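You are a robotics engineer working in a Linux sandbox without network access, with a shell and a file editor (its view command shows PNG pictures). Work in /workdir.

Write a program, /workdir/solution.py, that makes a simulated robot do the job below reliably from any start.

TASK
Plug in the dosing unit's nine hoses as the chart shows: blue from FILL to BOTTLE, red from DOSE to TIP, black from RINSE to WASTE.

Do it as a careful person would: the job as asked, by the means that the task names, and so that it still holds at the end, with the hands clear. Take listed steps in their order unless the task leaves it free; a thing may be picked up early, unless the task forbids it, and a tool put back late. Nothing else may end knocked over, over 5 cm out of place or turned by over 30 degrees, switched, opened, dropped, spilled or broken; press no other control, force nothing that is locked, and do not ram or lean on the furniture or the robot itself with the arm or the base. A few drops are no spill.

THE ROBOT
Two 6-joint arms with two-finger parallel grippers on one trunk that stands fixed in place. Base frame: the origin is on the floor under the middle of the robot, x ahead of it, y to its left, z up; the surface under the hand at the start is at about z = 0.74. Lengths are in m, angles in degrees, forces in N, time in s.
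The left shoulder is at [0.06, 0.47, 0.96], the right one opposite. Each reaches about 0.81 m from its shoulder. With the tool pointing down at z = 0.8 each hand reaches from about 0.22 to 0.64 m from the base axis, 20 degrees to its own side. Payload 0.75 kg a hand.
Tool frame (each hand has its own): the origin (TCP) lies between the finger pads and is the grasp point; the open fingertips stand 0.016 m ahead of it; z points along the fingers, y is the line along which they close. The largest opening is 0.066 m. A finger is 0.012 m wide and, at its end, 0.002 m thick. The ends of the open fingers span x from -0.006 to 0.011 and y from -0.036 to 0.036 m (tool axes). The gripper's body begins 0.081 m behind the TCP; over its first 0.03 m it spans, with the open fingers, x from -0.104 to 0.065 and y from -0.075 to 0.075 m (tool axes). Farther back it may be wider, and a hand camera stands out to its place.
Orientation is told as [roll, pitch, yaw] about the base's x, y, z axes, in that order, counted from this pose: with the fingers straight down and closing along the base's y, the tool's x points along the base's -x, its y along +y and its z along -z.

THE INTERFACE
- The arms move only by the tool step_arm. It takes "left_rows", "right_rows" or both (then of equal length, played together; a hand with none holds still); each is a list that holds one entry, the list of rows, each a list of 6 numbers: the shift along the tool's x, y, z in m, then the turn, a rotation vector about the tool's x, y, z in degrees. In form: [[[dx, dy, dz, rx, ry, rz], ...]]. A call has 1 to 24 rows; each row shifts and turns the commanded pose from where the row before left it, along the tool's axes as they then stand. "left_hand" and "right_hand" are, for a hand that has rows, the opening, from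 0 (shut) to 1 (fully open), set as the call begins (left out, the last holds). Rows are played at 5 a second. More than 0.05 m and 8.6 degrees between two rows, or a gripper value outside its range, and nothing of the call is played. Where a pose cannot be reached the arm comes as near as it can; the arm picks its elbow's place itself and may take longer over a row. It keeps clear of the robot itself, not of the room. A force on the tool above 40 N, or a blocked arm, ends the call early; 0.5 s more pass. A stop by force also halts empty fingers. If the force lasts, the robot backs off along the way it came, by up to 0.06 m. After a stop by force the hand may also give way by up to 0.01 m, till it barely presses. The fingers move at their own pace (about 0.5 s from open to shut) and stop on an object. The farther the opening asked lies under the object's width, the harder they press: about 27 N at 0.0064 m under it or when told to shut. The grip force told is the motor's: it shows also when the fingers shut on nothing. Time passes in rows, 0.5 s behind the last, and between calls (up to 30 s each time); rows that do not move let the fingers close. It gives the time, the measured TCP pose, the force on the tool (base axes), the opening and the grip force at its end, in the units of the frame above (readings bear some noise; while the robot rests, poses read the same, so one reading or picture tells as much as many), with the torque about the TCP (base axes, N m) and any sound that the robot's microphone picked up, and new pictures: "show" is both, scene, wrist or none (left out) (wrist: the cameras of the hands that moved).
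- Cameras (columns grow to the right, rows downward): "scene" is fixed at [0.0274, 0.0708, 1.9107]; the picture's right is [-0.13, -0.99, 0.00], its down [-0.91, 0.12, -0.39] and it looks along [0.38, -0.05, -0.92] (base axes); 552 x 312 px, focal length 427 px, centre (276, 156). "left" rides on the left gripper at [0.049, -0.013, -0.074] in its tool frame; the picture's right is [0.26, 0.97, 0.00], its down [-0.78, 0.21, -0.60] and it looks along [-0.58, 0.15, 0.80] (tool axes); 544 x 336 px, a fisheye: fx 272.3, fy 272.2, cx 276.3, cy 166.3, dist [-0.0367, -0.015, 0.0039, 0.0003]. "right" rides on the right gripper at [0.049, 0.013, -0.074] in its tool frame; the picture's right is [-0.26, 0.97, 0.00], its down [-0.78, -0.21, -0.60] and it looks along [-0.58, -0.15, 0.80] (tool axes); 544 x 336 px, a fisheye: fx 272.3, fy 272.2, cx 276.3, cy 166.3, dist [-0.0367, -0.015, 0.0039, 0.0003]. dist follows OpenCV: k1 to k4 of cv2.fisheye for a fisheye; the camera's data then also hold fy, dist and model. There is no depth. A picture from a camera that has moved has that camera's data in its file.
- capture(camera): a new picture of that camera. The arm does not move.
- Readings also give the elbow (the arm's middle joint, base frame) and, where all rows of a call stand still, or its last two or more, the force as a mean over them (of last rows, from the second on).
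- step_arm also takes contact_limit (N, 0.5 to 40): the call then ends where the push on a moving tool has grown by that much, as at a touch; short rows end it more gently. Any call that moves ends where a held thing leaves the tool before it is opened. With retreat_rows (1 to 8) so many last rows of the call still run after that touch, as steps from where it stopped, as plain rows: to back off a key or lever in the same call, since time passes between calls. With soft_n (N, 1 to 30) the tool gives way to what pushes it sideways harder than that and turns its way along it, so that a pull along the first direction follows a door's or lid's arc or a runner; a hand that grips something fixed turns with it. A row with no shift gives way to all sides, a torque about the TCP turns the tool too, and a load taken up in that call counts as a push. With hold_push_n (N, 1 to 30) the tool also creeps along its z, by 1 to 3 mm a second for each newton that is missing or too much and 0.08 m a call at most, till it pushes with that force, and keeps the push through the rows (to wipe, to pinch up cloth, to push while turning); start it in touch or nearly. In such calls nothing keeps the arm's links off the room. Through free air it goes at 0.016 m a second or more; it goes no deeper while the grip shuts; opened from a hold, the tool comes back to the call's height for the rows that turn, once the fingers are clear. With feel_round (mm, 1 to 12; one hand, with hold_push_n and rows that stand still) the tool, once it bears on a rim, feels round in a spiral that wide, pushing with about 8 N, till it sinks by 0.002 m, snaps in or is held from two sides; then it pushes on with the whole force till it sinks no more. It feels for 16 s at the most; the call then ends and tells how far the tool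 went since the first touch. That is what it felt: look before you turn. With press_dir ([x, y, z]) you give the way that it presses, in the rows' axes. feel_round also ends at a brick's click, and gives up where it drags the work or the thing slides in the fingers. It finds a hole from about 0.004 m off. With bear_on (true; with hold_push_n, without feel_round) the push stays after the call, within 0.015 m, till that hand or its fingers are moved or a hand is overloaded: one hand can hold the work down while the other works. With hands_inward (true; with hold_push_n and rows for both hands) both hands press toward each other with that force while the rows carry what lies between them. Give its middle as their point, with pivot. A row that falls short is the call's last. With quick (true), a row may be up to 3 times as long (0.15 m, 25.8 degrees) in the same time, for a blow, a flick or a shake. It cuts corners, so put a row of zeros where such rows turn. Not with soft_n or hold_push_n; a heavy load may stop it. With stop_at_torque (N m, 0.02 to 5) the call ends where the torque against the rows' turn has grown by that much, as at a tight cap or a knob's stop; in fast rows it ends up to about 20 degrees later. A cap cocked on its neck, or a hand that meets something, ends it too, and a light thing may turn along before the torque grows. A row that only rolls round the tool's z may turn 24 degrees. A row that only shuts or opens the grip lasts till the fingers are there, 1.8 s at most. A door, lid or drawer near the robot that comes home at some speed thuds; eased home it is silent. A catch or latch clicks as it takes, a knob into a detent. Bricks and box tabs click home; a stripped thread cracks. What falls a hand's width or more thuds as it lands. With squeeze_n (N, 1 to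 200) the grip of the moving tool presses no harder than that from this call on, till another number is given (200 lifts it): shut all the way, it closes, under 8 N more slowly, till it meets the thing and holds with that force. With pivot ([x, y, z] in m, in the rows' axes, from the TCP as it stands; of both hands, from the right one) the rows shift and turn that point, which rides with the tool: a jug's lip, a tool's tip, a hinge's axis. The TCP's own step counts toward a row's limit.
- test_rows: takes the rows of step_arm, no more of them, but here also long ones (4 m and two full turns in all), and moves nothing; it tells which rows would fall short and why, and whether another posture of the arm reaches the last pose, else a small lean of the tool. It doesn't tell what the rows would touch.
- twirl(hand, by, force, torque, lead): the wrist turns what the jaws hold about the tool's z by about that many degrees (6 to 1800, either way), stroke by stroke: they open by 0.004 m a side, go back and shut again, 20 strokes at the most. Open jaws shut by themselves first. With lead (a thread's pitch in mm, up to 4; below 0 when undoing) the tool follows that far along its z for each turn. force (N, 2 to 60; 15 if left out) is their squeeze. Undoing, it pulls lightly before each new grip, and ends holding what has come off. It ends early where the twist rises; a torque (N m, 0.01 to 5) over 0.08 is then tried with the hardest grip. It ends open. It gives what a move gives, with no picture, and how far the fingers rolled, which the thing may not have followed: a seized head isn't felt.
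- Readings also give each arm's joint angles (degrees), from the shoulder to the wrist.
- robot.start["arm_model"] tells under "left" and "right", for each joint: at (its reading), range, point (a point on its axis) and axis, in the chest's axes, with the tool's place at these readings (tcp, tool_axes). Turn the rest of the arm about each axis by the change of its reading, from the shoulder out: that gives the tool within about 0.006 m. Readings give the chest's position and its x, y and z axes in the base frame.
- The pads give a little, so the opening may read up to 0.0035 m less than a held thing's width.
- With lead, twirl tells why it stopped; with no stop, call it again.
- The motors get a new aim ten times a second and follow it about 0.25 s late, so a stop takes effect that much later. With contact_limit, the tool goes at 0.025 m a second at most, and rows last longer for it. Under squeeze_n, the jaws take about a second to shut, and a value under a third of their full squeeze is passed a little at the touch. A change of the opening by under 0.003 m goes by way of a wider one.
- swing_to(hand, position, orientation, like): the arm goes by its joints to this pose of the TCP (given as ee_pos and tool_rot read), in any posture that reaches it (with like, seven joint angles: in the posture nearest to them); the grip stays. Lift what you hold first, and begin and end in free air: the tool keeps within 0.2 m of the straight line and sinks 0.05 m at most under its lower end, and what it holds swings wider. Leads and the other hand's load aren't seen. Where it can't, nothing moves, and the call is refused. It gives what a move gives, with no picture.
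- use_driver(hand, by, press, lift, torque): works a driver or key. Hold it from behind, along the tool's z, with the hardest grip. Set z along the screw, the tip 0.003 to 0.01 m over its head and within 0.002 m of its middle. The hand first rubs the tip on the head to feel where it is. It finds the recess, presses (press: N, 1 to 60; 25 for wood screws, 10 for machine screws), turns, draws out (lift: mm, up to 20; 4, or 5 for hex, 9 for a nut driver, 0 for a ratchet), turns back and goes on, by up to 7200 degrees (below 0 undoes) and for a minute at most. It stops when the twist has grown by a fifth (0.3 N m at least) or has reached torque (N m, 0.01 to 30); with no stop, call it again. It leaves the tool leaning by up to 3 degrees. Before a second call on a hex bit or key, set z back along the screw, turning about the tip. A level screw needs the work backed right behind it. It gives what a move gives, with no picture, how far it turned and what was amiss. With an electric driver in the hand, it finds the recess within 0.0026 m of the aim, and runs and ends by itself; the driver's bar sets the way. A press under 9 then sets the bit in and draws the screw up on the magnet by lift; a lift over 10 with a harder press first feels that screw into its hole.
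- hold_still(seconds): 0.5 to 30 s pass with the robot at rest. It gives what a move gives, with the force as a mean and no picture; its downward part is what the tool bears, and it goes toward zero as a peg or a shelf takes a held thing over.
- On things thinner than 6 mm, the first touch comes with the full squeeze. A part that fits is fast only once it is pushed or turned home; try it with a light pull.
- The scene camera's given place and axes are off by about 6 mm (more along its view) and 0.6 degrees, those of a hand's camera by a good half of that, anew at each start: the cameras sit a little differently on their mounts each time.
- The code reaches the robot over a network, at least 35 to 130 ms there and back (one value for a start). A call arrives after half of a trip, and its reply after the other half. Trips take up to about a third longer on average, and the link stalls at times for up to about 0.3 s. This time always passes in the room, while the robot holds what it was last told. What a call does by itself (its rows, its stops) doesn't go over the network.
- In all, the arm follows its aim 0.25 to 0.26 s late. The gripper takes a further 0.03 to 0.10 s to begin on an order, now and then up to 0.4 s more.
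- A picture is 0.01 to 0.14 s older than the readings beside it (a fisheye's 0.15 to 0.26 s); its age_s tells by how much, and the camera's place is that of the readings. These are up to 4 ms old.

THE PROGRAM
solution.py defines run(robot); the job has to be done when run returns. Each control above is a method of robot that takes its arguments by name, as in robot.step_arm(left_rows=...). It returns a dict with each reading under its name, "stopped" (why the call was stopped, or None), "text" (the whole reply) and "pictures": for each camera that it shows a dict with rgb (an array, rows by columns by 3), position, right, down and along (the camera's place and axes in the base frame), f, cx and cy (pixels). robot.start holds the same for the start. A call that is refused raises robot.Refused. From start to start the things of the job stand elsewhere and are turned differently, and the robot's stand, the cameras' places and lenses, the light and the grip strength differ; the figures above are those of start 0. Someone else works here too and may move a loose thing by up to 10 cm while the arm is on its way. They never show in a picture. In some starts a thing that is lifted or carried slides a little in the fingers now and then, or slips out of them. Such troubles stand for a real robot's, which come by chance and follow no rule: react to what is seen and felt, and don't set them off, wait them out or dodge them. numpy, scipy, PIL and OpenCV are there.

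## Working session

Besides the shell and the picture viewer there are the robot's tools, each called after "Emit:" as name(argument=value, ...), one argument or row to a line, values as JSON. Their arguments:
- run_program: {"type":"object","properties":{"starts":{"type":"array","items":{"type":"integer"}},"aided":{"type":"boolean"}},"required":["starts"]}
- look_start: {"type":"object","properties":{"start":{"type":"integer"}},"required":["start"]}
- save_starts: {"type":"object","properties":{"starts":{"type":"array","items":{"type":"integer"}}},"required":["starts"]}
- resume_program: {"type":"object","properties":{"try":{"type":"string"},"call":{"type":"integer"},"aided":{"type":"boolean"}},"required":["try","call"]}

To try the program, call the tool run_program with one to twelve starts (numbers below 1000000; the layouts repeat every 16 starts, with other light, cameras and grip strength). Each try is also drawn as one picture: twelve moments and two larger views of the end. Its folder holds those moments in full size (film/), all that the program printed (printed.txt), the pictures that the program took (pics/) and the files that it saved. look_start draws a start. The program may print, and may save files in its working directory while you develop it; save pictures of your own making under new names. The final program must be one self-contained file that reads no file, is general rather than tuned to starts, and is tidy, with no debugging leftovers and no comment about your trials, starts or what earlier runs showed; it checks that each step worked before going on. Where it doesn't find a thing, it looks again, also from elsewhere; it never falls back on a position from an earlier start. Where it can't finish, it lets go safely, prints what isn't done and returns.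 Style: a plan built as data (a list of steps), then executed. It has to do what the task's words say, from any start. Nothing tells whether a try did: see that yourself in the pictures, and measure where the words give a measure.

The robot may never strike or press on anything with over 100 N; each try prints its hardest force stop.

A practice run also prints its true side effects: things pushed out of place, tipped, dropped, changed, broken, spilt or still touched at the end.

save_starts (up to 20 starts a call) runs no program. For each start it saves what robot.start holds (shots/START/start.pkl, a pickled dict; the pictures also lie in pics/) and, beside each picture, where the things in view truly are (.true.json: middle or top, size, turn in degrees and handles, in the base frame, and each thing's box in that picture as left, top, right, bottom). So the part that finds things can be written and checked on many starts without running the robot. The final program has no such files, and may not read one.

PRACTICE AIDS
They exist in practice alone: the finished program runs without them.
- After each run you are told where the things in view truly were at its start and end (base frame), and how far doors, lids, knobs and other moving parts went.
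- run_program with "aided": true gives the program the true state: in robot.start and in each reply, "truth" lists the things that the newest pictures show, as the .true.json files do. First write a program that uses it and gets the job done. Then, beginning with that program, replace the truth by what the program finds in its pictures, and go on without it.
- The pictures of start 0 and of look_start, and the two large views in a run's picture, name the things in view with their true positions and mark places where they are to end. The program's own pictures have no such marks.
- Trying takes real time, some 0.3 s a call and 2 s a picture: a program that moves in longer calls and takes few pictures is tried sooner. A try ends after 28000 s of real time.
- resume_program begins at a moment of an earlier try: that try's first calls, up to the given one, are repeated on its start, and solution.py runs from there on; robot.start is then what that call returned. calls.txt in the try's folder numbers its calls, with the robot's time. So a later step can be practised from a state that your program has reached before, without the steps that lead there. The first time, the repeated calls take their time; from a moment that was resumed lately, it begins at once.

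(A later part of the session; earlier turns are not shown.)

View /workdir/v/a.png

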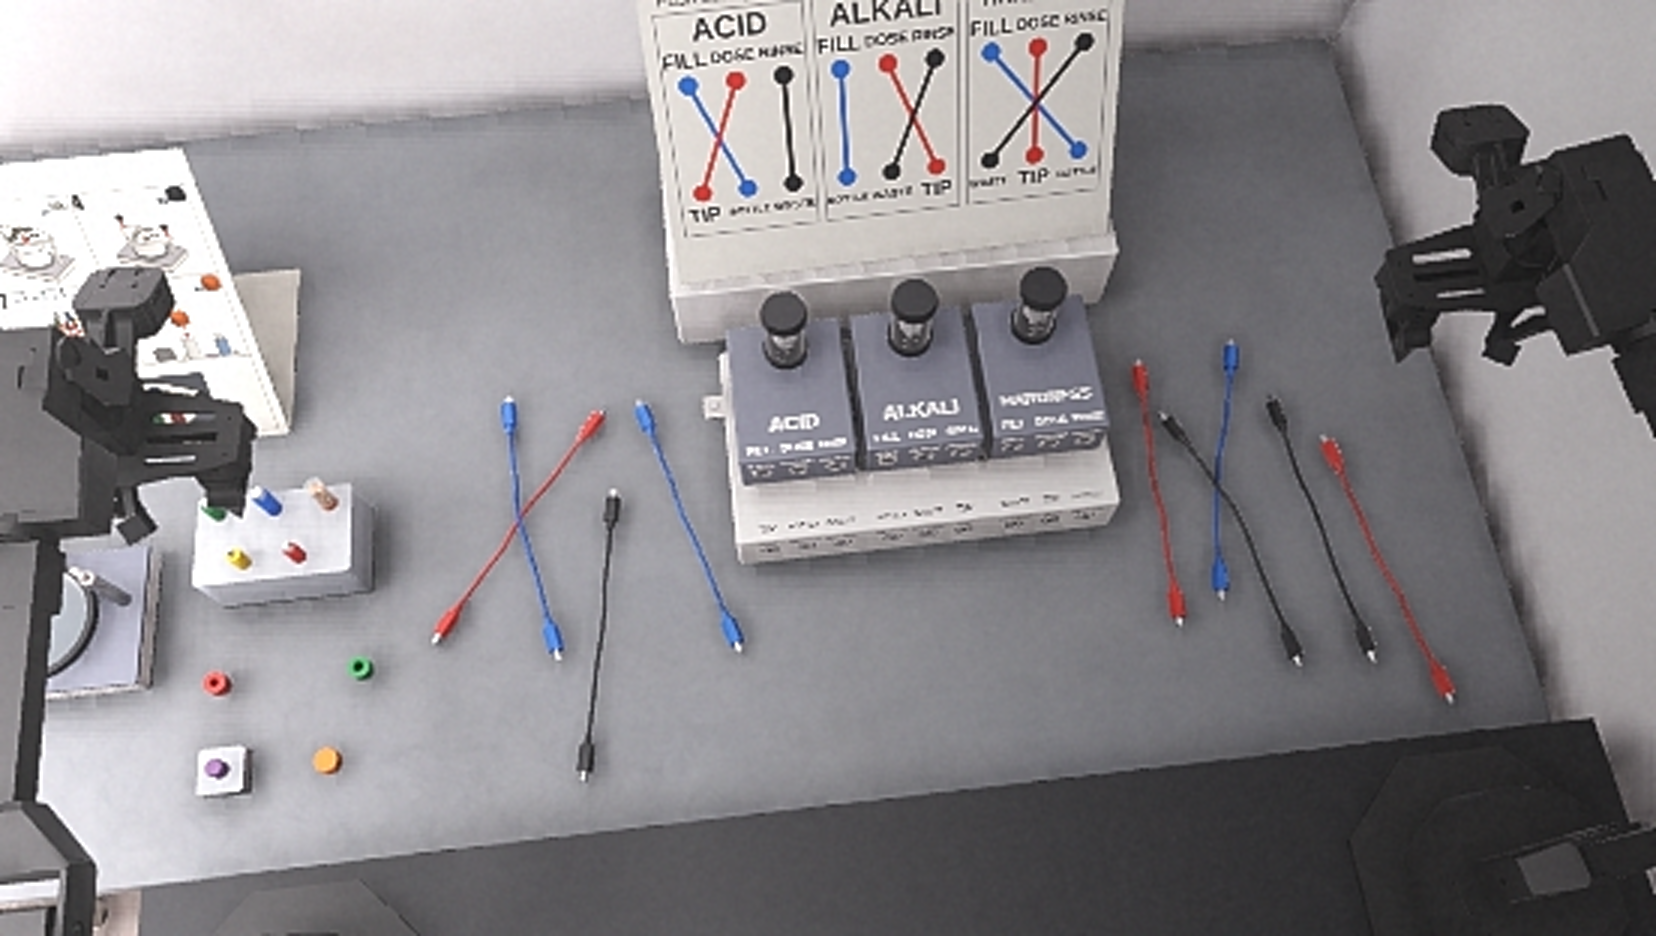

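View /workdir/v/all0.png

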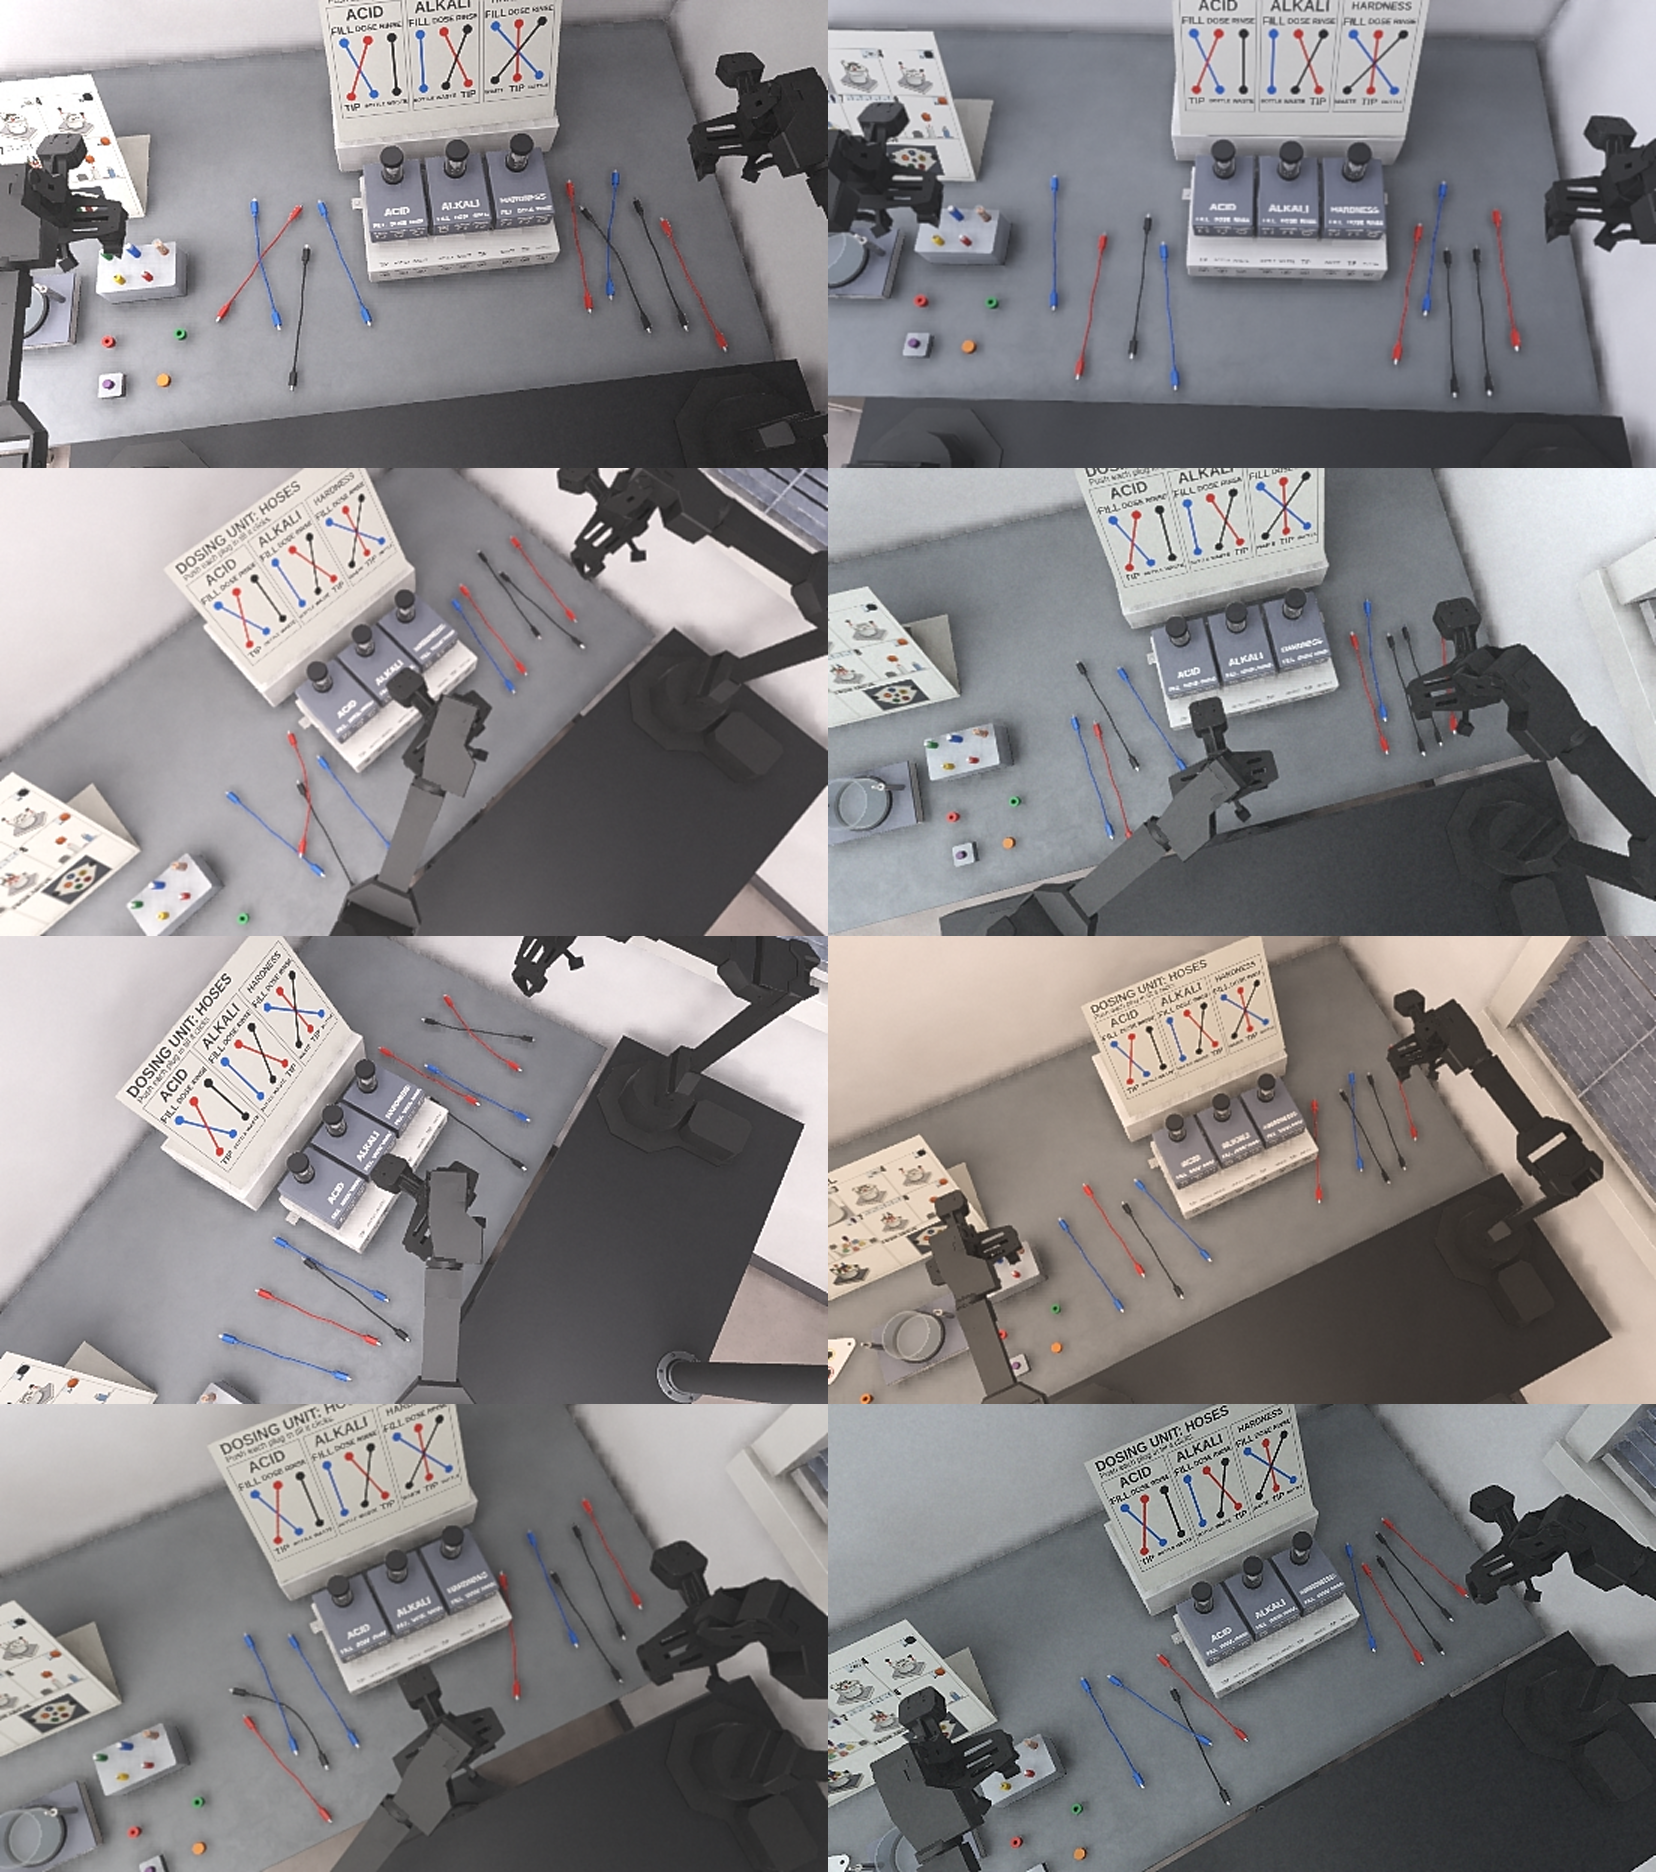

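View /workdir/v/all1.png

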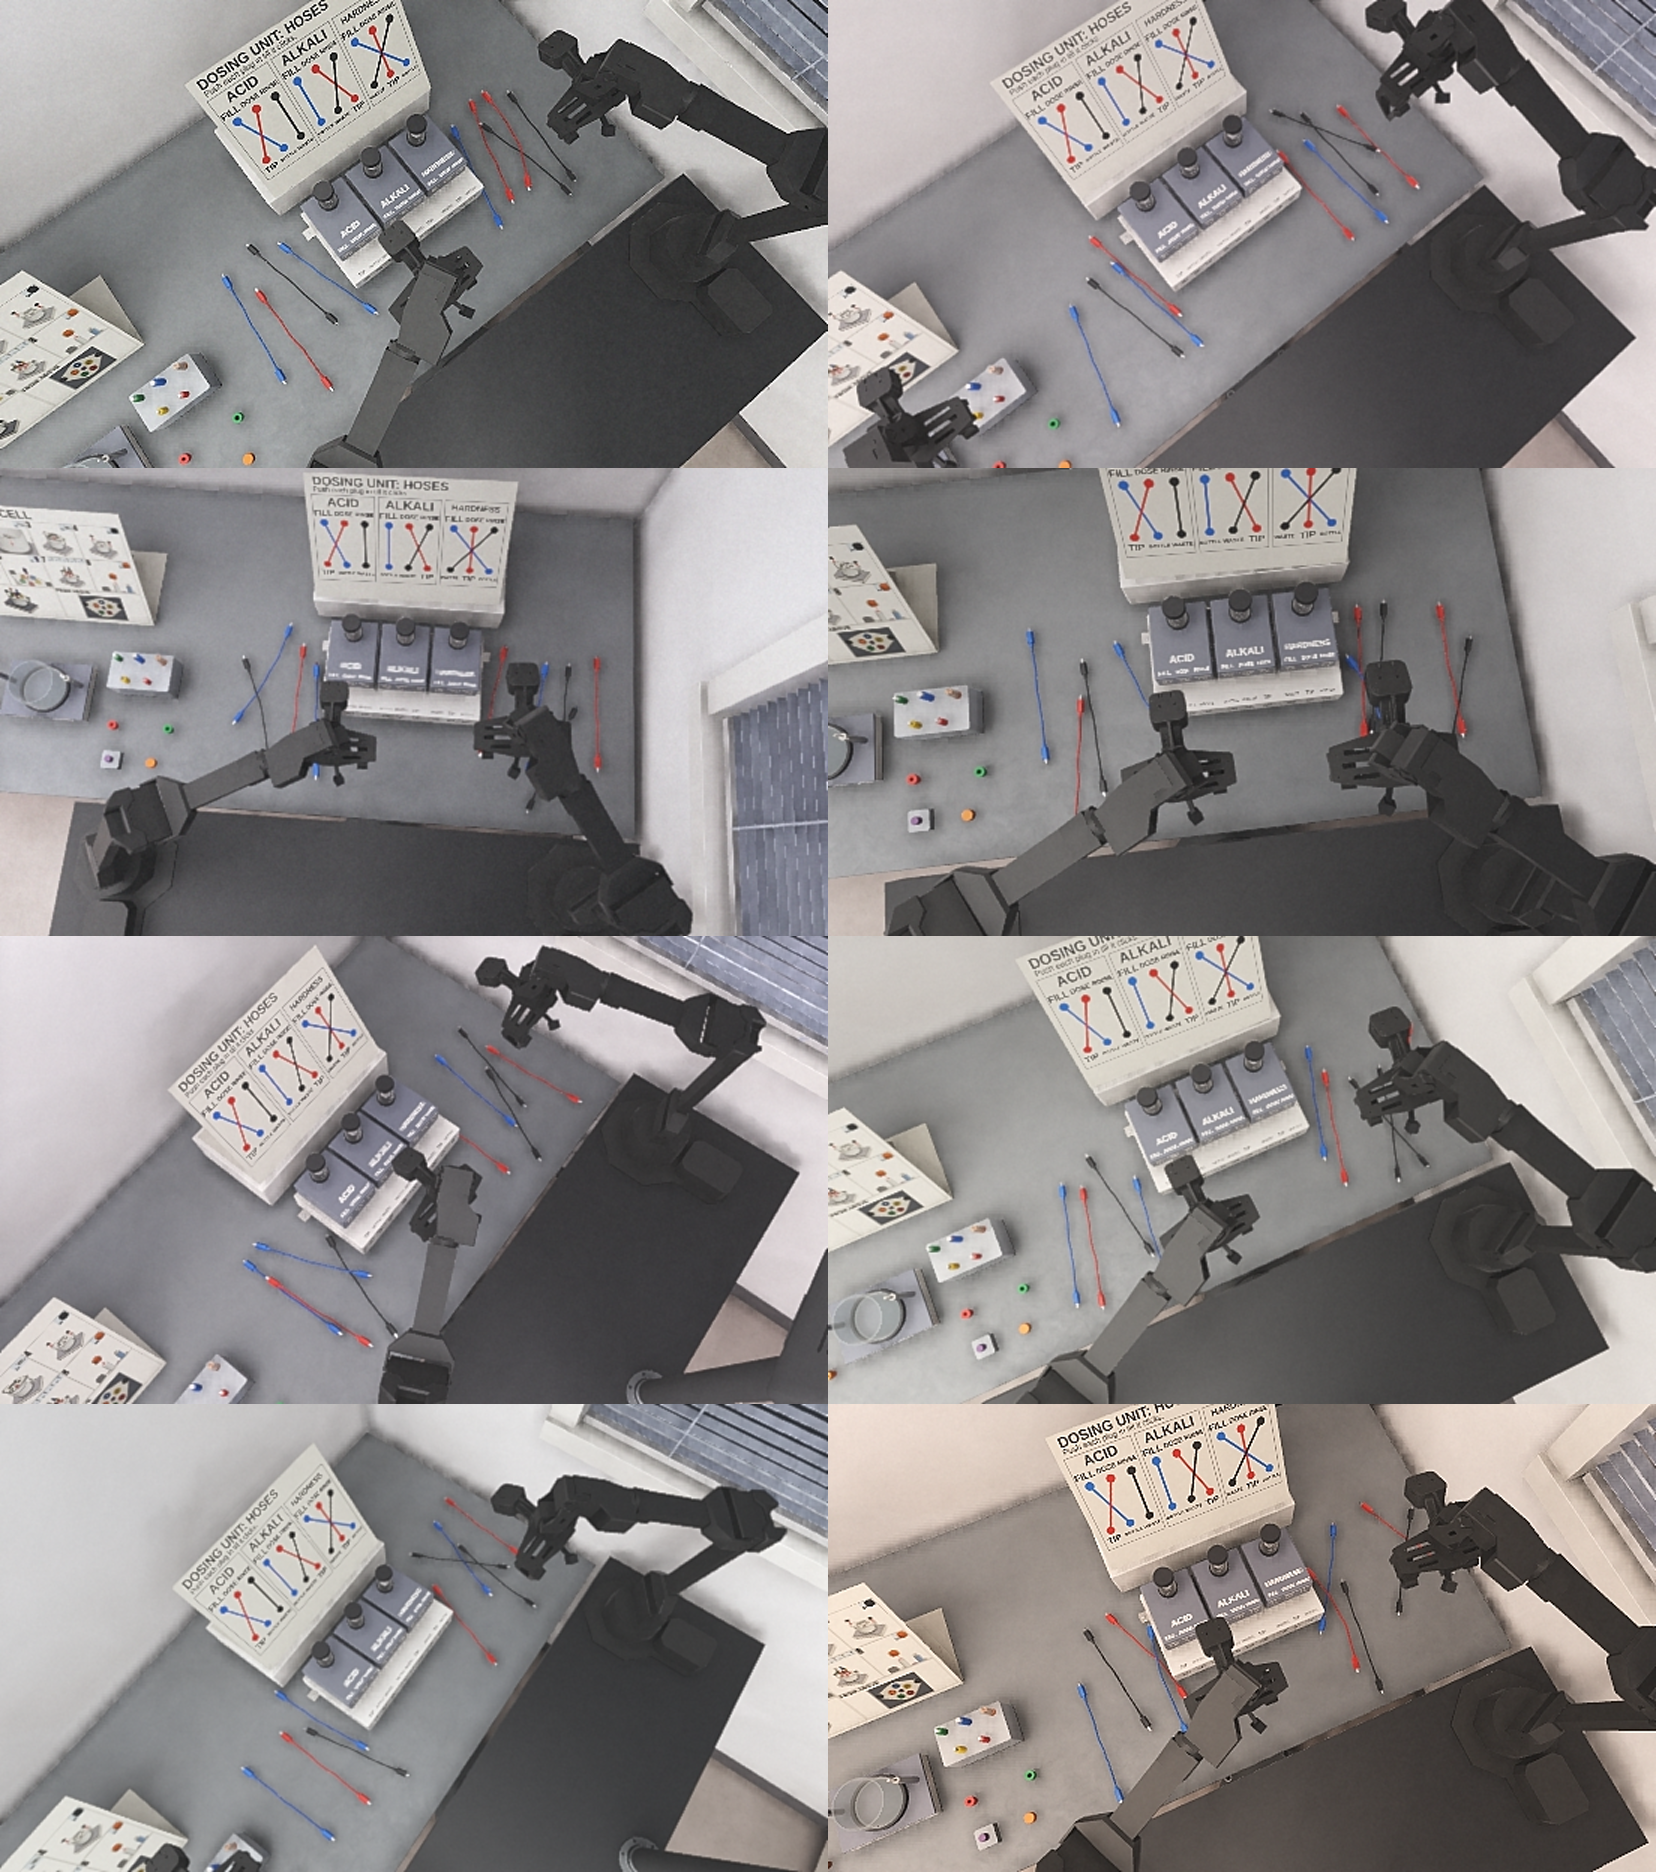

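```bash
cd /workdir; cat > t0.py <<'E'
import json,pickle,numpy as np
s=pickle.load(open('shots/0/start.pkl','rb'))
c=s['pictures']['scene']
def ray(u,v):
    return c['along']+c['right']*(u-c['cx'])/c['f']+c['down']*(v-c['cy'])/c['f']
def hit(u,v,z):
    r=ray(u/3,v/3); return c['position']+r*(z-c['position'][2])/r[2]
print(hit(740,563,.74),hit(1110,525,.74))
for z in (.77,.78,.79,.8): print(z,hit(738,545,z),hit(1120,505,z))
for z in (.82,.84,.86,.88): print(z,hit(742,462,z),hit(1108,425,z))
for i in range(16):
    s=pickle.load(open(f'shots/{i}/start.pkl','rb'))
    d=json.load(open(f'shots/{i}/pics/000_scene.true.json'))
    print(i,s['left_ee_pos'],s['right_ee_pos'],s['pictures']['scene']['position'],s['pictures']['scene']['f'],s['pictures']['left']['f'],s['pictures']['left']['dist'],s['chest position'],len(d['things']),set(t['name'] for t in d['things']))
E
python3 t0.py
```

```text
[0.4284279  0.10363875 0.74      ] [ 0.42035486 -0.25778225  0.74      ]
0.77 [0.43616662 0.10282007 0.77      ] [ 0.42899426 -0.26320204  0.77      ]
0.78 [0.43258315 0.10253936 0.78      ] [ 0.42547367 -0.26027399  0.78      ]
0.79 [0.42899968 0.10225866 0.79      ] [ 0.42195307 -0.25734595  0.79      ]
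0.8 [0.42541621 0.10197795 0.8       ] [ 0.41843248 -0.2544179   0.8       ]
0.82 [0.49873015 0.08937468 0.82      ] [ 0.49166911 -0.25490386  0.82      ]
0.84 [0.49008744 0.08903408 0.84      ] [ 0.48315588 -0.24893148  0.84      ]
0.86 [0.48144474 0.08869347 0.86      ] [ 0.47464265 -0.2429591   0.86      ]
0.88 [0.47280203 0.08835287 0.88      ] [ 0.46612941 -0.23698672  0.88      ]
0 [0.3964, 0.4694, 1.0913] [0.4185, -0.4292, 1.0964] [0.0274 0.0708 1.9107] 426.6 272.3 [-0.0367 -0.015   0.0039  0.0003] [0.0001, 0.0001, 0.96] 16 {'red hose', 'blue hose', 'red hose plug', 'blue hose plug'}
1 [0.3956, 0.4698, 1.0583] [0.3903, -0.4585, 1.0642] [ 0.0459 -0.0054  1.8791] 425.5 272.3 [-0.0367 -0.015   0.0039  0.0003] [-0.0, 0.0, 0.9599] 16 {'red hose', 'blue hose', 'red hose plug', 'blue hose plug'}
2 [0.288, -0.0044, 1.0384] [0.3301, -0.3879, 1.1396] [0.1605 0.1639 1.8625] 349.3 272.3 [-0.0367 -0.015   0.0039  0.0003] [0.0001, 0.0, 0.96] 16 {'red hose', 'blue hose', 'red hose plug', 'blue hose plug'}
3 [0.2872, 0.0191, 1.0387] [0.3282, -0.3262, 1.1034] [ 2.6500e-01 -1.4000e-03  1.8806e+00] 349.6 272.3 [-0.0367 -0.015   0.0039  0.0003] [0.0, -0.0001, 0.96] 16 {'red hose', 'blue hose', 'red hose plug', 'blue hose plug'}
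4 [0.2866, 0.0262, 1.0388] [0.3599, -0.3908, 1.1462] [0.2285 0.2225 1.8724] 362.7 272.3 [-0.0367 -0.015   0.0039  0.0003] [-0.0, 0.0, 0.96] 16 {'red hose', 'blue hose', 'red hose plug', 'blue hose plug'}
5 [0.3964, 0.4689, 1.0969] [0.3988, -0.4237, 1.1022] [-0.0045  0.1621  2.2341] 428.6 272.3 [-0.0367 -0.015   0.0039  0.0003] [0.0, -0.0, 0.9601] 16 {'red hose', 'blue hose', 'red hose plug', 'blue hose plug'}
6 [0.2884, -0.0017, 1.0386] [0.2759, -0.3152, 1.1693] [0.2779 0.0589 1.8832] 371.4 272.3 [-0.0367 -0.015   0.0039  0.0003] [0.0001, -0.0, 0.9599] 16 {'red hose', 'blue hose', 'red hose plug', 'blue hose plug'}
7 [0.3966, 0.4707, 1.1085] [0.2852, -0.343, 1.1136] [0.1563 0.1864 1.8957] 361.7 272.3 [-0.0367 -0.015   0.0039  0.0003] [0.0, 0.0001, 0.96] 16 {'red hose', 'blue hose', 'red hose plug', 'blue hose plug'}
8 [0.2881, 0.009, 1.0386] [0.3638, -0.3623, 1.0782] [0.2321 0.1004 1.8912] 342.6 272.3 [-0.0367 -0.015   0.0039  0.0003] [0.0001, -0.0001, 0.9601] 16 {'red hose', 'blue hose', 'red hose plug', 'blue hose plug'}
9 [0.3958, 0.4697, 1.0358] [0.3544, -0.4107, 1.1585] [0.161  0.0737 1.9384] 368.5 272.3 [-0.0367 -0.015   0.0039  0.0003] [-0.0, 0.0002, 0.9601] 16 {'red hose', 'blue hose', 'red hose plug', 'blue hose plug'}
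10 [0.2866, 0.0274, 1.0383] [0.3078, -0.2832, 1.1535] [ 0.1175 -0.1225  2.2268] 428.6 272.3 [-0.0367 -0.015   0.0039  0.0003] [0.0002, -0.0001, 0.9599] 16 {'red hose', 'blue hose', 'red hose plug', 'blue hose plug'}
11 [0.2852, 0.0418, 1.0388] [0.273, -0.2258, 1.1365] [ 0.2386 -0.0466  1.9437] 403.4 272.3 [-0.0367 -0.015   0.0039  0.0003] [0.0001, 0.0, 0.9599] 16 {'red hose', 'blue hose', 'red hose plug', 'blue hose plug'}
12 [0.2879, 0.0105, 1.0381] [0.3751, -0.3723, 1.1062] [0.116  0.312  2.1588] 428.6 272.3 [-0.0367 -0.015   0.0039  0.0003] [-0.0, -0.0, 0.96] 16 {'red hose', 'blue hose', 'red hose plug', 'blue hose plug'}
13 [0.2869, 0.0233, 1.0384] [0.3553, -0.3222, 1.1036] [ 2.5400e-01 -1.3000e-03  1.8906e+00] 340.3 272.3 [-0.0367 -0.015   0.0039  0.0003] [-0.0001, 0.0, 0.9601] 16 {'red hose', 'blue hose', 'red hose plug', 'blue hose plug'}
14 [0.3954, 0.4691, 1.0351] [0.2948, -0.2966, 1.1353] [0.2301 0.1918 1.9277] 322.6 272.3 [-0.0367 -0.015   0.0039  0.0003] [0.0001, -0.0, 0.9599] 16 {'red hose', 'blue hose', 'red hose plug', 'blue hose plug'}
15 [0.2875, 0.0151, 1.0387] [0.3518, -0.3469, 1.0932] [0.1874 0.0468 1.875 ] 341.4 272.3 [-0.0367 -0.015   0.0039  0.0003] [-0.0, 0.0, 0.96] 16 {'red hose', 'blue hose', 'red hose plug', 'blue hose plug'}
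```

Emit:
look_start(
  start=11,
)

```text
time: 0.0
left_ee_pos: [0.2852, 0.0418, 1.0388]
left_tool_rot: [0.9, 0.4, -0.3]
left_ft_force: [-0.3, -0.7, -0.2]
left_ft_torque: [-0.01, 0.02, 0.03]
left_finger_gap: 0.0661
left_finger_force: 0.0
left_joint angles: [62.3, 27.1, 0.0, 55.5, 0.0, 98.4, 61.9]
left_elbow: [0.1481, 0.302, 1.1999]
right_ee_pos: [0.273, -0.2258, 1.1365]
right_tool_rot: [-0.6, 0.5, 0.1]
right_ft_force: [-0.1, 1.2, -1.2]
right_ft_torque: [-0.02, 0.01, -0.03]
right_finger_gap: 0.0661
right_finger_force: 0.1
right_joint angles: [48.9, -4.6, 0.0, 80.6, 0.0, 104.8, 48.8]
right_elbow: [0.0829, -0.443, 1.264]
chest position: [0.0001, 0.0, 0.9599]
chest axes: [[1.0, 0.0, 0.0], [0.0, 1.0, 0.0], [0.0, 0.0, 1.0]]
pictures: runs/002_start11/pics/000_scene.png, runs/002_start11/pics/000_right.png, runs/002_start11/pics/000_left.png
```

```bash
cd /workdir; mkdir -p dev; cat > dev/base.py <<'E'
import numpy as np, pickle, time, cv2
from scipy.spatial.transform import Rotation as Rot
R0 = np.diag([-1.0, 1.0, -1.0])
def rpy(r, p, y):
    return Rot.from_euler('xyz', [r, p, y], degrees=True).as_matrix() @ R0
def to_rpy(R):
    return Rot.from_matrix(R @ R0).as_euler('xyz', degrees=True)
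class X:
    def __init__(s, robot):
        s.r = robot; s.last = robot.start; s.log = [('start', {}, robot.start)]
        s.cmd = {h: s.pose(h) for h in ('left', 'right')}
    def pose(s, h):
        return np.array(s.last[h + '_ee_pos']), rpy(*s.last[h + '_tool_rot'])
    def call(s, name, **k):
        o = getattr(s.r, name)(**k)
        s.log.append((name, k, o))
        if 'left_ee_pos' in o: s.last = o
        return o
    def rows(s, h, p, R, v=0.03, w=7):
        p0, R0_ = s.cmd[h]
        rv = Rot.from_matrix(R0_.T @ R).as_rotvec()
        n = max(1, int(np.ceil(max(np.linalg.norm(p - p0) / v, np.degrees(np.linalg.norm(rv)) / w))))
        rows = []
        for i in range(n):
            Ri = R0_ @ Rot.from_rotvec(rv * i / n).as_matrix()
            rows.append([*map(float, Ri.T @ (p - p0) / n), *map(float, np.degrees(rv / n))])
        return rows
    def go(s, h, p, R, v=0.03, w=7, hand=None, show=None, still=0, **k):
        p = np.array(p, float)
        rows = s.rows(h, p, R, v, w) + [[0.] * 6] * still
        while rows:
            a = {h + '_rows': [rows[:24]]}; rows = rows[24:]
            if hand is not None: a[h + '_hand'] = hand
            if show and not rows: a['show'] = show
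            o = s.call('step_arm', **a, **k)
            if o['stopped']: print('STOP', o['stopped']); break
        s.cmd[h] = (p, R)
        print(len(s.log) - 1, h, 't', o['time'], 'cmd', np.round(p, 4), np.round(to_rpy(R), 1), 'err', np.round(1000 * (s.pose(h)[0] - p), 1), o[h + '_tool_rot'], 'F', o[h + '_ft_force'], 'gap', o[h + '_finger_gap'], o[h + '_joint angles'])
        return o
    def save(s):
        pickle.dump(s.log, open('log.pkl', 'wb'))
E
cat dev/base.py > solution.py; cat >> solution.py <<'E'
def run(robot):
    x = X(robot)
    import os,sys
    print(os.getcwd(), os.listdir('.'), os.cpu_count())
    t=time.time()
    o=x.go('right', [0.30,-0.25,0.98], rpy(0,-20,0), show='both')
    print(o['text']); print(o.keys())
    for p,r in [([0.36,-0.08,0.92],(0,-30,0)),([0.38,-0.08,0.85],(0,-30,0)),([0.39,-0.19,0.83],(0,-30,0)),([0.39,-0.19,0.79],(0,-30,0)),([0.39,-0.08,0.79],(0,-30,0)),([0.39,0.03,0.79],(0,-30,0)),([0.39,0.03,0.88],(0,-30,0)),([0.45,0.03,0.87],(0,-30,0)),([0.45,-0.08,0.87],(0,-30,0)),([0.45,-0.19,0.87],(0,-30,0)),([0.35,-0.19,0.95],(0,0,0)),([0.38,-0.4,0.90],(0,20,0)),([0.36,-0.35,0.80],(0,0,0))]:
        x.go('right', p, rpy(*r), show='both', still=2)
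        print('real',time.time()-t)
    o=x.go('right', [0.36,-0.35,0.80], rpy(0,0,0), hand=0.3, show='both', still=4)
    o=x.go('right', [0.36,-0.35,0.80], rpy(0,0,0), hand=0.0, show='both', still=4)
    print(o.get('truth'))
    o=x.call('capture',camera='right'); print(o.keys(), o['text'])
    x.go('right', [0.36,-0.35,0.95], rpy(0,0,0))
    x.save()
E
```

```text
(no output)
```

Emit:
run_program(
  starts=[0],
  aided=true,
)

```text
start 0: the program ran to its end; ended at 33 s after 18 calls; force stops 0; side effects: none; picture: runs/003_start0/film.png
truly, at the start (base frame, m): blue hose middle [0.473, 0.152, 0.743]; blue hose plug middle [0.358, 0.118, 0.746], turned -178.0 degrees; blue hose plug middle [0.589, 0.186, 0.746], turned -144.0 degrees; blue hose middle [0.474, -0.379, 0.743]; blue hose plug middle [0.358, -0.349, 0.746], turned 132.0 degrees; blue hose plug middle [0.589, -0.415, 0.746], turned 164.0 degrees; blue hose middle [0.488, 0.309, 0.744]; blue hose plug middle [0.37, 0.285, 0.746], turned -137.0 degrees; blue hose plug middle [0.607, 0.322, 0.746], turned 175.0 degrees; red hose middle [0.355, -0.51, 0.743]; red hose plug middle [0.236, -0.531, 0.746], turned -177.0 degrees; red hose plug middle [0.473, -0.49, 0.746], turned -159.0 degrees; red hose middle [0.493, 0.313, 0.743]; red hose plug middle [0.396, 0.384, 0.746], turned 147.0 degrees; red hose plug middle [0.588, 0.239, 0.746], turned 163.0 degrees; red hose middle [0.457, -0.31, 0.743]
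truly, at the end (base frame, m): blue hose middle [0.473, 0.152, 0.743]; blue hose plug middle [0.358, 0.118, 0.746], turned -178.0 degrees; blue hose plug middle [0.589, 0.186, 0.746], turned -144.0 degrees; blue hose middle [0.474, -0.379, 0.743]; blue hose plug middle [0.358, -0.349, 0.746], turned 132.0 degrees; blue hose plug middle [0.589, -0.415, 0.746], turned 164.0 degrees; blue hose middle [0.488, 0.309, 0.744]; blue hose plug middle [0.37, 0.285, 0.746], turned -137.0 degrees; blue hose plug middle [0.607, 0.322, 0.746], turned 175.0 degrees; red hose middle [0.355, -0.51, 0.743]; red hose plug middle [0.236, -0.531, 0.746], turned -177.0 degrees; red hose plug middle [0.473, -0.49, 0.746], turned -159.0 degrees; red hose middle [0.493, 0.313, 0.743]; red hose plug middle [0.396, 0.384, 0.746], turned 147.0 degrees; red hose plug middle [0.588, 0.239, 0.746], turned 163.0 degrees; red hose middle [0.457, -0.31, 0.743]
yaw': -178.0, 'tilt': 90, 'foot_top_z': [0.74, 0.752]}, {'name': 'blue hose plug', 'centre': [0.589, 0.186, 0.746], 'size': [0.012, 0.014, 0.042], 'yaw': -144.0, 'tilt': 90, 'foot_top_z': [0.74, 0.752]}, {'name': 'blue hose', 'centre': [0.474, -0.379, 0.743], 'corners': [[0.569, -0.409, 0.746], [0.569, -0.409, 0.746], [0.378, -0.352, 0.746], [0.378, -0.352, 0.746]], 'top_z': 0.746}, {'name': 'blue hose plug', 'centre': [0.358, -0.349, 0.746], 'size': [0.012, 0.014, 0.042], 'yaw': 132.0, 'tilt': 90, 'foot_top_z': [0.74, 0.752]}, {'name': 'blue hose plug', 'centre': [0.589, -0.415, 0.746], 'size': [0.012, 0.014, 0.042], 'yaw': 164.0, 'tilt': 90, 'foot_top_z': [0.74, 0.752]}, {'name': 'blue hose', 'centre': [0.488, 0.309, 0.744], 'corners': [[0.39, 0.289, 0.746], [0.587, 0.321, 0.746], [0.587, 0.321, 0.746], [0.39, 0.289, 0.746]], 'top_z': 0.746},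 {'name': 'blue hose plug', 'centre': [0.37, 0.285, 0.746], 'size': [0.012, 0.014, 0.042], 'yaw': -137.0, 'tilt': 90, 'foot_top_z': [0.74, 0.752]}, {'name': 'blue hose plug', 'centre': [0.607, 0.322, 0.746], 'size': [0.012, 0.014, 0.042], 'yaw': 175.0, 'tilt': 90, 'foot_top_z': [0.74, 0.753]}, {'name': 'red hose', 'centre': [0.355, -0.51, 0.743], 'corners': [[0.256, -0.527, 0.746], [0.453, -0.493, 0.746], [0.453, -0.493, 0.746], [0.256, -0.527, 0.746]], 'top_z': 0.746}, {'name': 'red hose plug', 'centre': [0.236, -0.531, 0.746], 'size': [0.012, 0.014, 0.042], 'yaw': -177.0, 'tilt': 90, 'foot_top_z': [0.74, 0.752]}, {'name': 'red hose', 'centre': [0.493, 0.313, 0.743], 'corners': [[0.572, 0.252, 0.746], [0.572, 0.252, 0.746], [0.413, 0.372, 0.746], [0.413, 0.372, 0.746]], 'top_z': 0.746}, {'name': 'red hose plug', 'centre': [0.396, 0.384, 0.746], 'size': [0.012, 0.014, 0.042], 'yaw': 147.0, 'tilt': 90, 'foot_top_z': [0.74, 0.752]}, {'name': 'red hose plug', 'centre': [0.588, 0.239, 0.746], 'size': [0.012, 0.014, 0.042], 'yaw': 163.0, 'tilt': 90, 'foot_top_z': [0.74, 0.752]}, {'name': 'red hose', 'centre': [0.457, -0.31, 0.743], 'corners': [[0.556, -0.317, 0.746], [0.556, -0.317, 0.746], [0.357, -0.304, 0.746], [0.357, -0.304, 0.746]], 'top_z': 0.746}, {'name': 'red hose plug', 'centre': [0.337, -0.303, 0.746], 'size': [0.012, 0.014, 0.042], 'yaw': 170.0, 'tilt': 90, 'foot_top_z': [0.74, 0.752]}]
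dict_keys(['stopped', 'text', 'taken', 'truth', 'pictures']) taken
18 right t 32.8 cmd [ 0.36 -0.35  0.95] [0. 0. 0.] err [-2.1 -1.8 -6.6] [-0.7, 0.6, 0.1] F [0.1, 0.0, -5.1] gap 0.0 [21.9, -2.2, 0.0, 115.5, -0.4, 67.5, 21.9]
```

```bash
cd /workdir; ls -R runs/003_start0 | head -90; cut -c1-400 runs/003_start0/printed.txt; cat runs/003_start0/calls.txt | cut -c1-200 | head -5
```

```text
runs/003_start0:
calls.txt
film
film.png
log.pkl
pics
printed.txt
solution.py

runs/003_start0/film:
00_0s.png
01_5s.png
02_6s.png
03_10s.png
04_12s.png
05_15s.png
06_17s.png
07_20s.png
08_22s.png
09_27s.png
10_29s.png
11_33s.png

runs/003_start0/pics:
000_left.json
000_left.png
000_right.json
000_right.png
000_scene.json
000_scene.png
001_right.json
001_right.png
001_scene.json
001_scene.png
002_right.json
002_right.png
002_scene.json
002_scene.png
003_right.json
003_right.png
003_scene.json
003_scene.png
004_right.json
004_right.png
004_scene.json
004_scene.png
005_right.json
005_right.png
005_scene.json
005_scene.png
006_right.json
006_right.png
006_scene.json
006_scene.png
007_right.json
007_right.png
007_scene.json
007_scene.png
008_right.json
008_right.png
008_scene.json
008_scene.png
009_right.json
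009_right.png
009_scene.json
009_scene.png
010_right.json
010_right.png
010_scene.json
010_scene.png
011_right.json
011_right.png
011_scene.json
011_scene.png
012_right.json
012_right.png
012_scene.json
012_scene.png
013_right.json
013_right.png
013_scene.json
013_scene.png
014_right.json
014_right.png
014_scene.json
014_scene.png
015_right.json
015_right.png
015_scene.json
015_scene.png
/workdir/runs/003_start0 ['.link', 'solution.py', 'printed.txt', 'pics'] 2
1 right t 2.4 cmd [ 0.3  -0.25  0.98] [  0. -20.   0.] err [ 1.8 -0.8  3.4] [-0.1, -20.4, 0.0] F [0.3, 0.3, 3.4] gap 0.066 [51.9, -12.3, 0.0, 120.8, -18.5, 60.0, 59.5]
time: 2.4
left_ee_pos: [0.3962, 0.4695, 1.0912]
left_tool_rot: [0.1, 0.9, 0.0]
left_ft_force: [1.6, -0.2, 1.0]
left_ft_torque: [0.04, 0.06, 0.02]
left_finger_gap: 0.066
left_finger_force: 0.0
left_joint angles: [0.1, -3.6, 0.0, 88.3, -0.1, 96.2, 0.1]
left_elbow: [0.101, 0.4699, 1.2631]
right_ee_pos: [0.3018, -0.2508, 0.9834]
right_tool_rot: [-0.1, -20.4, 0.0]
right_ft_force: [0.3, 0.3, 3.4]
right_ft_torque: [-0.09, 0.12, -0.02]
right_finger_gap: 0.066
right_finger_force: 0.1
right_joint angles: [51.9, -12.3, 0.0, 120.8, -18.5, 60.0, 59.5]
right_elbow: [0.0571, -0.4739, 1.2661]
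right joints allow a turn about the tool's z of: [110.0, -230.0]
chest position: [0.0001, 0.0001, 0.96]
chest axes: [[1.0, 0.0, 0.0], [0.0, 1.0, 0.0], [0.0, 0.0, 1.0]]
dict_keys(['stopped', 'text', 'time', 'left_ee_pos', 'left_tool_rot', 'left_ft_force', 'left_ft_torque', 'left_finger_gap', 'left_finger_force', 'left_joint angles', 'left_elbow', 'right_ee_pos', 'right_tool_rot', 'right_ft_force', 'right_ft_torque', 'right_finger_gap', 'right_finger_force', 'right_joint angles', 'right_elbow', "right joints allow a turn about the tool's z of", 'chest position', '
2 right t 4.8 cmd [ 0.36 -0.08  0.92] [  0. -30.   0.] err [ 0.6 -3.4 -1.8] [-0.9, -30.1, 0.4] F [-3.9, -8.5, -0.7] gap 0.066 [62.7, 21.5, 0.0, 93.3, -33.1, 55.8, 79.2]
real 6.609753608703613
3 right t 6.5 cmd [ 0.38 -0.08  0.85] [  0. -30.   0.] err [ 2.8 -0.4  3.6] [-0.3, -30.5, 0.1] F [-0.7, 2.5, 2.3] gap 0.066 [60.4, 29.4, 0.0, 94.2, -37.3, 47.0, 84.1]
real 9.194358587265015
4 right t 8.3 cmd [ 0.39 -0.19  0.83] [  0. -30.   0.] err [ 1.  -1.3 -7.3] [-1.4, -29.8, 0.6] F [5.8, 7.7, -3.7] gap 0.066 [50.6, 21.2, 0.0, 116.5, -47.5, 32.4, 89.1]
real 12.015557527542114
5 right t 9.8 cmd [ 0.39 -0.19  0.79] [  0. -30.   0.] err [3.6 1.1 2.7] [-0.3, -30.7, 0.2] F [1.1, 1.9, 3.1] gap 0.066 [50.6, 25.8, 0.0, 117.2, -56.6, 28.3, 99.3]
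real 14.512578010559082
6 right t 11.6 cmd [ 0.39 -0.08  0.79] [  0. -30.   0.] err [ 3.1 -3.6 -1.3] [-0.8, -30.3, 0.3] F [-4.9, -7.7, 2.1] gap 0.066 [59.1, 37.5, 0.0, 94.5, -42.6, 40.3, 90.3]
real 17.46495294570923
7 right t 13.5 cmd [0.39 0.03 0.79] [  0. -30.   0.] err [ 1.8 -2.5 -1.9] [-1.0, -30.3, 0.4] F [-5.3, -12.1, 2.5] gap 0.066 [65.2, 54.4, 0.0, 60.3, -33.5, 57.2, 81.5]
real 20.300386905670166
8 right t 15.1 cmd [0.39 0.03 0.88] [  0. -30.   0.] err [  0.7  -3.9 -22. ] [-2.9, -29.5, 1.2] F [0.5, -0.1, -4.7] gap 0.066 [65.3, 49.1, 0.0, 56.4, -30.3, 66.6, 75.0]
real 22.77164363861084
9 right t 16.8 cmd [0.45 0.03 0.87] [  0. -30.   0.] err [ 2.4 -0.8 -2.8] [-1.0, -30.2, 0.4] F [-9.4, -15.9, -0.1] gap 0.066 [59.8, 56.5, 0.0, 40.5, -28.0, 70.0, 66.4]
real 25.46773648262024
10 right t 18.6 cmd [ 0.45 -0.08  0.87] [  0. -30.   0.] err [ -0.4  -3.5 -13.3] [-1.9, -29.3, 0.8] F [6.5, 10.5, -2.8] gap 0.066 [53.3, 35.5, 0.0, 82.1, -32.2, 49.9, 71.4]
real 28.399463176727295
11 right t 20.4 cmd [ 0.45 -0.19  0.87] [  0. -30.   0.] err [ 1.9 -0.3 -8. ] [-1.2, -29.4, 0.2] F [7.0, 7.0, -3.4] gap 0.066 [44.0, 22.1, 0.0, 104.7, -35.6, 37.5, 69.7]
real 31.28456163406372
12 right t 22.5 cmd [ 0.35 -0.19  0.95] [0. 0. 0.] err [ -1.2  -1.3 -10.8] [-1.5, 0.6, 0.0] F [0.1, 0.5, -4.1] gap 0.066 [44.3, 12.6, 0.0, 97.0, -0.7, 71.9, 44.5]
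real 34.323508739471436
13 right t 25.1 cmd [ 0.38 -0.4   0.9 ] [ 0. 20.  0.] err [-1.3 -1.5  1.6] [0.0, 19.9, -0.3] F [-6.8, -2.4, -0.2] gap 0.066 [10.0, 14.2, 0.0, 105.1, 3.6, 80.3, 9.0]
real 37.860509634017944
14 right t 27.0 cmd [ 0.36 -0.35  0.8 ] [0. 0. 0.] err [4.8 1.4 4.3] [-0.1, -0.6, 0.1] F [1.1, 0.8, 2.8] gap 0.066 [21.9, 14.8, 0.0, 125.4, -0.4, 39.3, 22.1]
real 40.703872203826904
15 right t 29.0 cmd [ 0.36 -0.35  0.8 ] [0. 0. 0.] err [4.3 0.8 3.2] [-0.1, -0.8, -0.1] F [0.1, -0.6, 1.1] gap 0.0201 [21.9, 14.9, 0.0, 125.8, -0.6, 38.8, 22.5]
16 right t 31.0 cmd [ 0.36 -0.35  0.8 ] [0. 0. 0.] err [3.8 1.2 3. ] [0.0, -0.7, 0.2] F [0.2, 0.0, 2.2] gap 0.0 [21.9, 14.9, 0.0, 125.8, -0.4, 38.8, 22.0]
[{'name': 'blue hose', 'centre': [0.473, 0.152, 0.743], 'corners': [[0.377, 0.124, 0.746], [0.569, 0.18, 0.746], [0.569, 0.18, 0.746], [0.377, 0.124, 0.746]], 'top_z': 0.746}, {'name': 'blue hose plug', 'centre': [0.358, 0.118, 0.746], 'size': [0.012, 0.014, 0.042], 'yaw': -178.0, 'tilt': 90, 'foot_top_z': [0.74, 0.752]}, {'name': 'blue hose plug', 'centre': [0.589, 0.186, 0.746], 'size': [0.012, 
dict_keys(['stopped', 'text', 'taken', 'truth', 'pictures']) taken
18 right t 32.8 cmd [ 0.36 -0.35  0.95] [0. 0. 0.] err [-2.1 -1.8 -6.6] [-0.7, 0.6, 0.1] F [0.1, 0.0, -5.1] gap 0.0 [21.9, -2.2, 0.0, 115.5, -0.4, 67.5, 21.9]
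1 2.4 s step_arm
2 4.8 s step_arm
3 6.5 s step_arm
4 8.3 s step_arm
5 9.8 s step_arm
```

View /workdir/runs/003_start0/film.png

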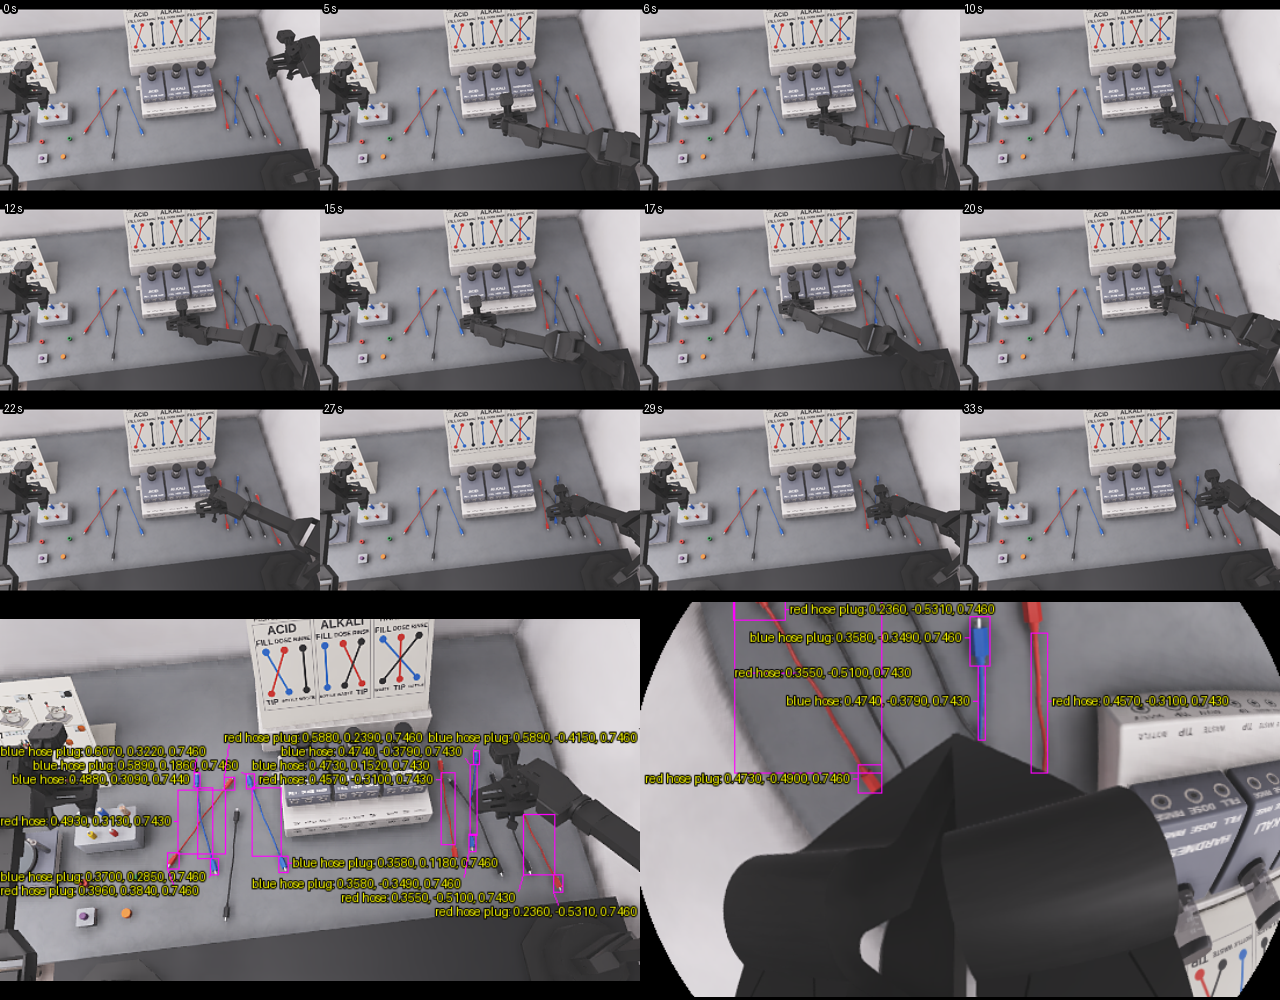

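```bash
cd /workdir; cat > mont.py <<'E'
import sys,cv2,numpy as np
def mont(files,out,cols=3,s=1.0,rot=False,labels=None):
    ims=[]
    for i,f in enumerate(files):
        im=cv2.imread(f) if isinstance(f,str) else f.copy()
        if rot: im=cv2.rotate(im,cv2.ROTATE_180)
        if s!=1: im=cv2.resize(im,None,fx=s,fy=s,interpolation=cv2.INTER_CUBIC)
        t=labels[i] if labels else (f.split('/')[-1][:-4] if isinstance(f,str) else str(i))
        cv2.putText(im,t,(4,14),0,0.5,(0,255,255),1)
        ims.append(im)
    H=max(i.shape[0] for i in ims);W=max(i.shape[1] for i in ims)
    ims=[cv2.copyMakeBorder(i,0,H-i.shape[0],0,W-i.shape[1],0) for i in ims]
    while len(ims)%cols: ims.append(np.zeros_like(ims[0]))
    cv2.imwrite(out,np.vstack([np.hstack(ims[i:i+cols]) for i in range(0,len(ims),cols)]))
if __name__=='__main__':
    mont(sys.argv[4:],sys.argv[1],int(sys.argv[2]),float(sys.argv[3]))
E
python3 mont.py v/a.png 3 1 runs/003_start0/pics/0{01,02,03,04,05,06,07,08,09,10,11,12,13,14,15}_right.png
```

```text
(no output)
```

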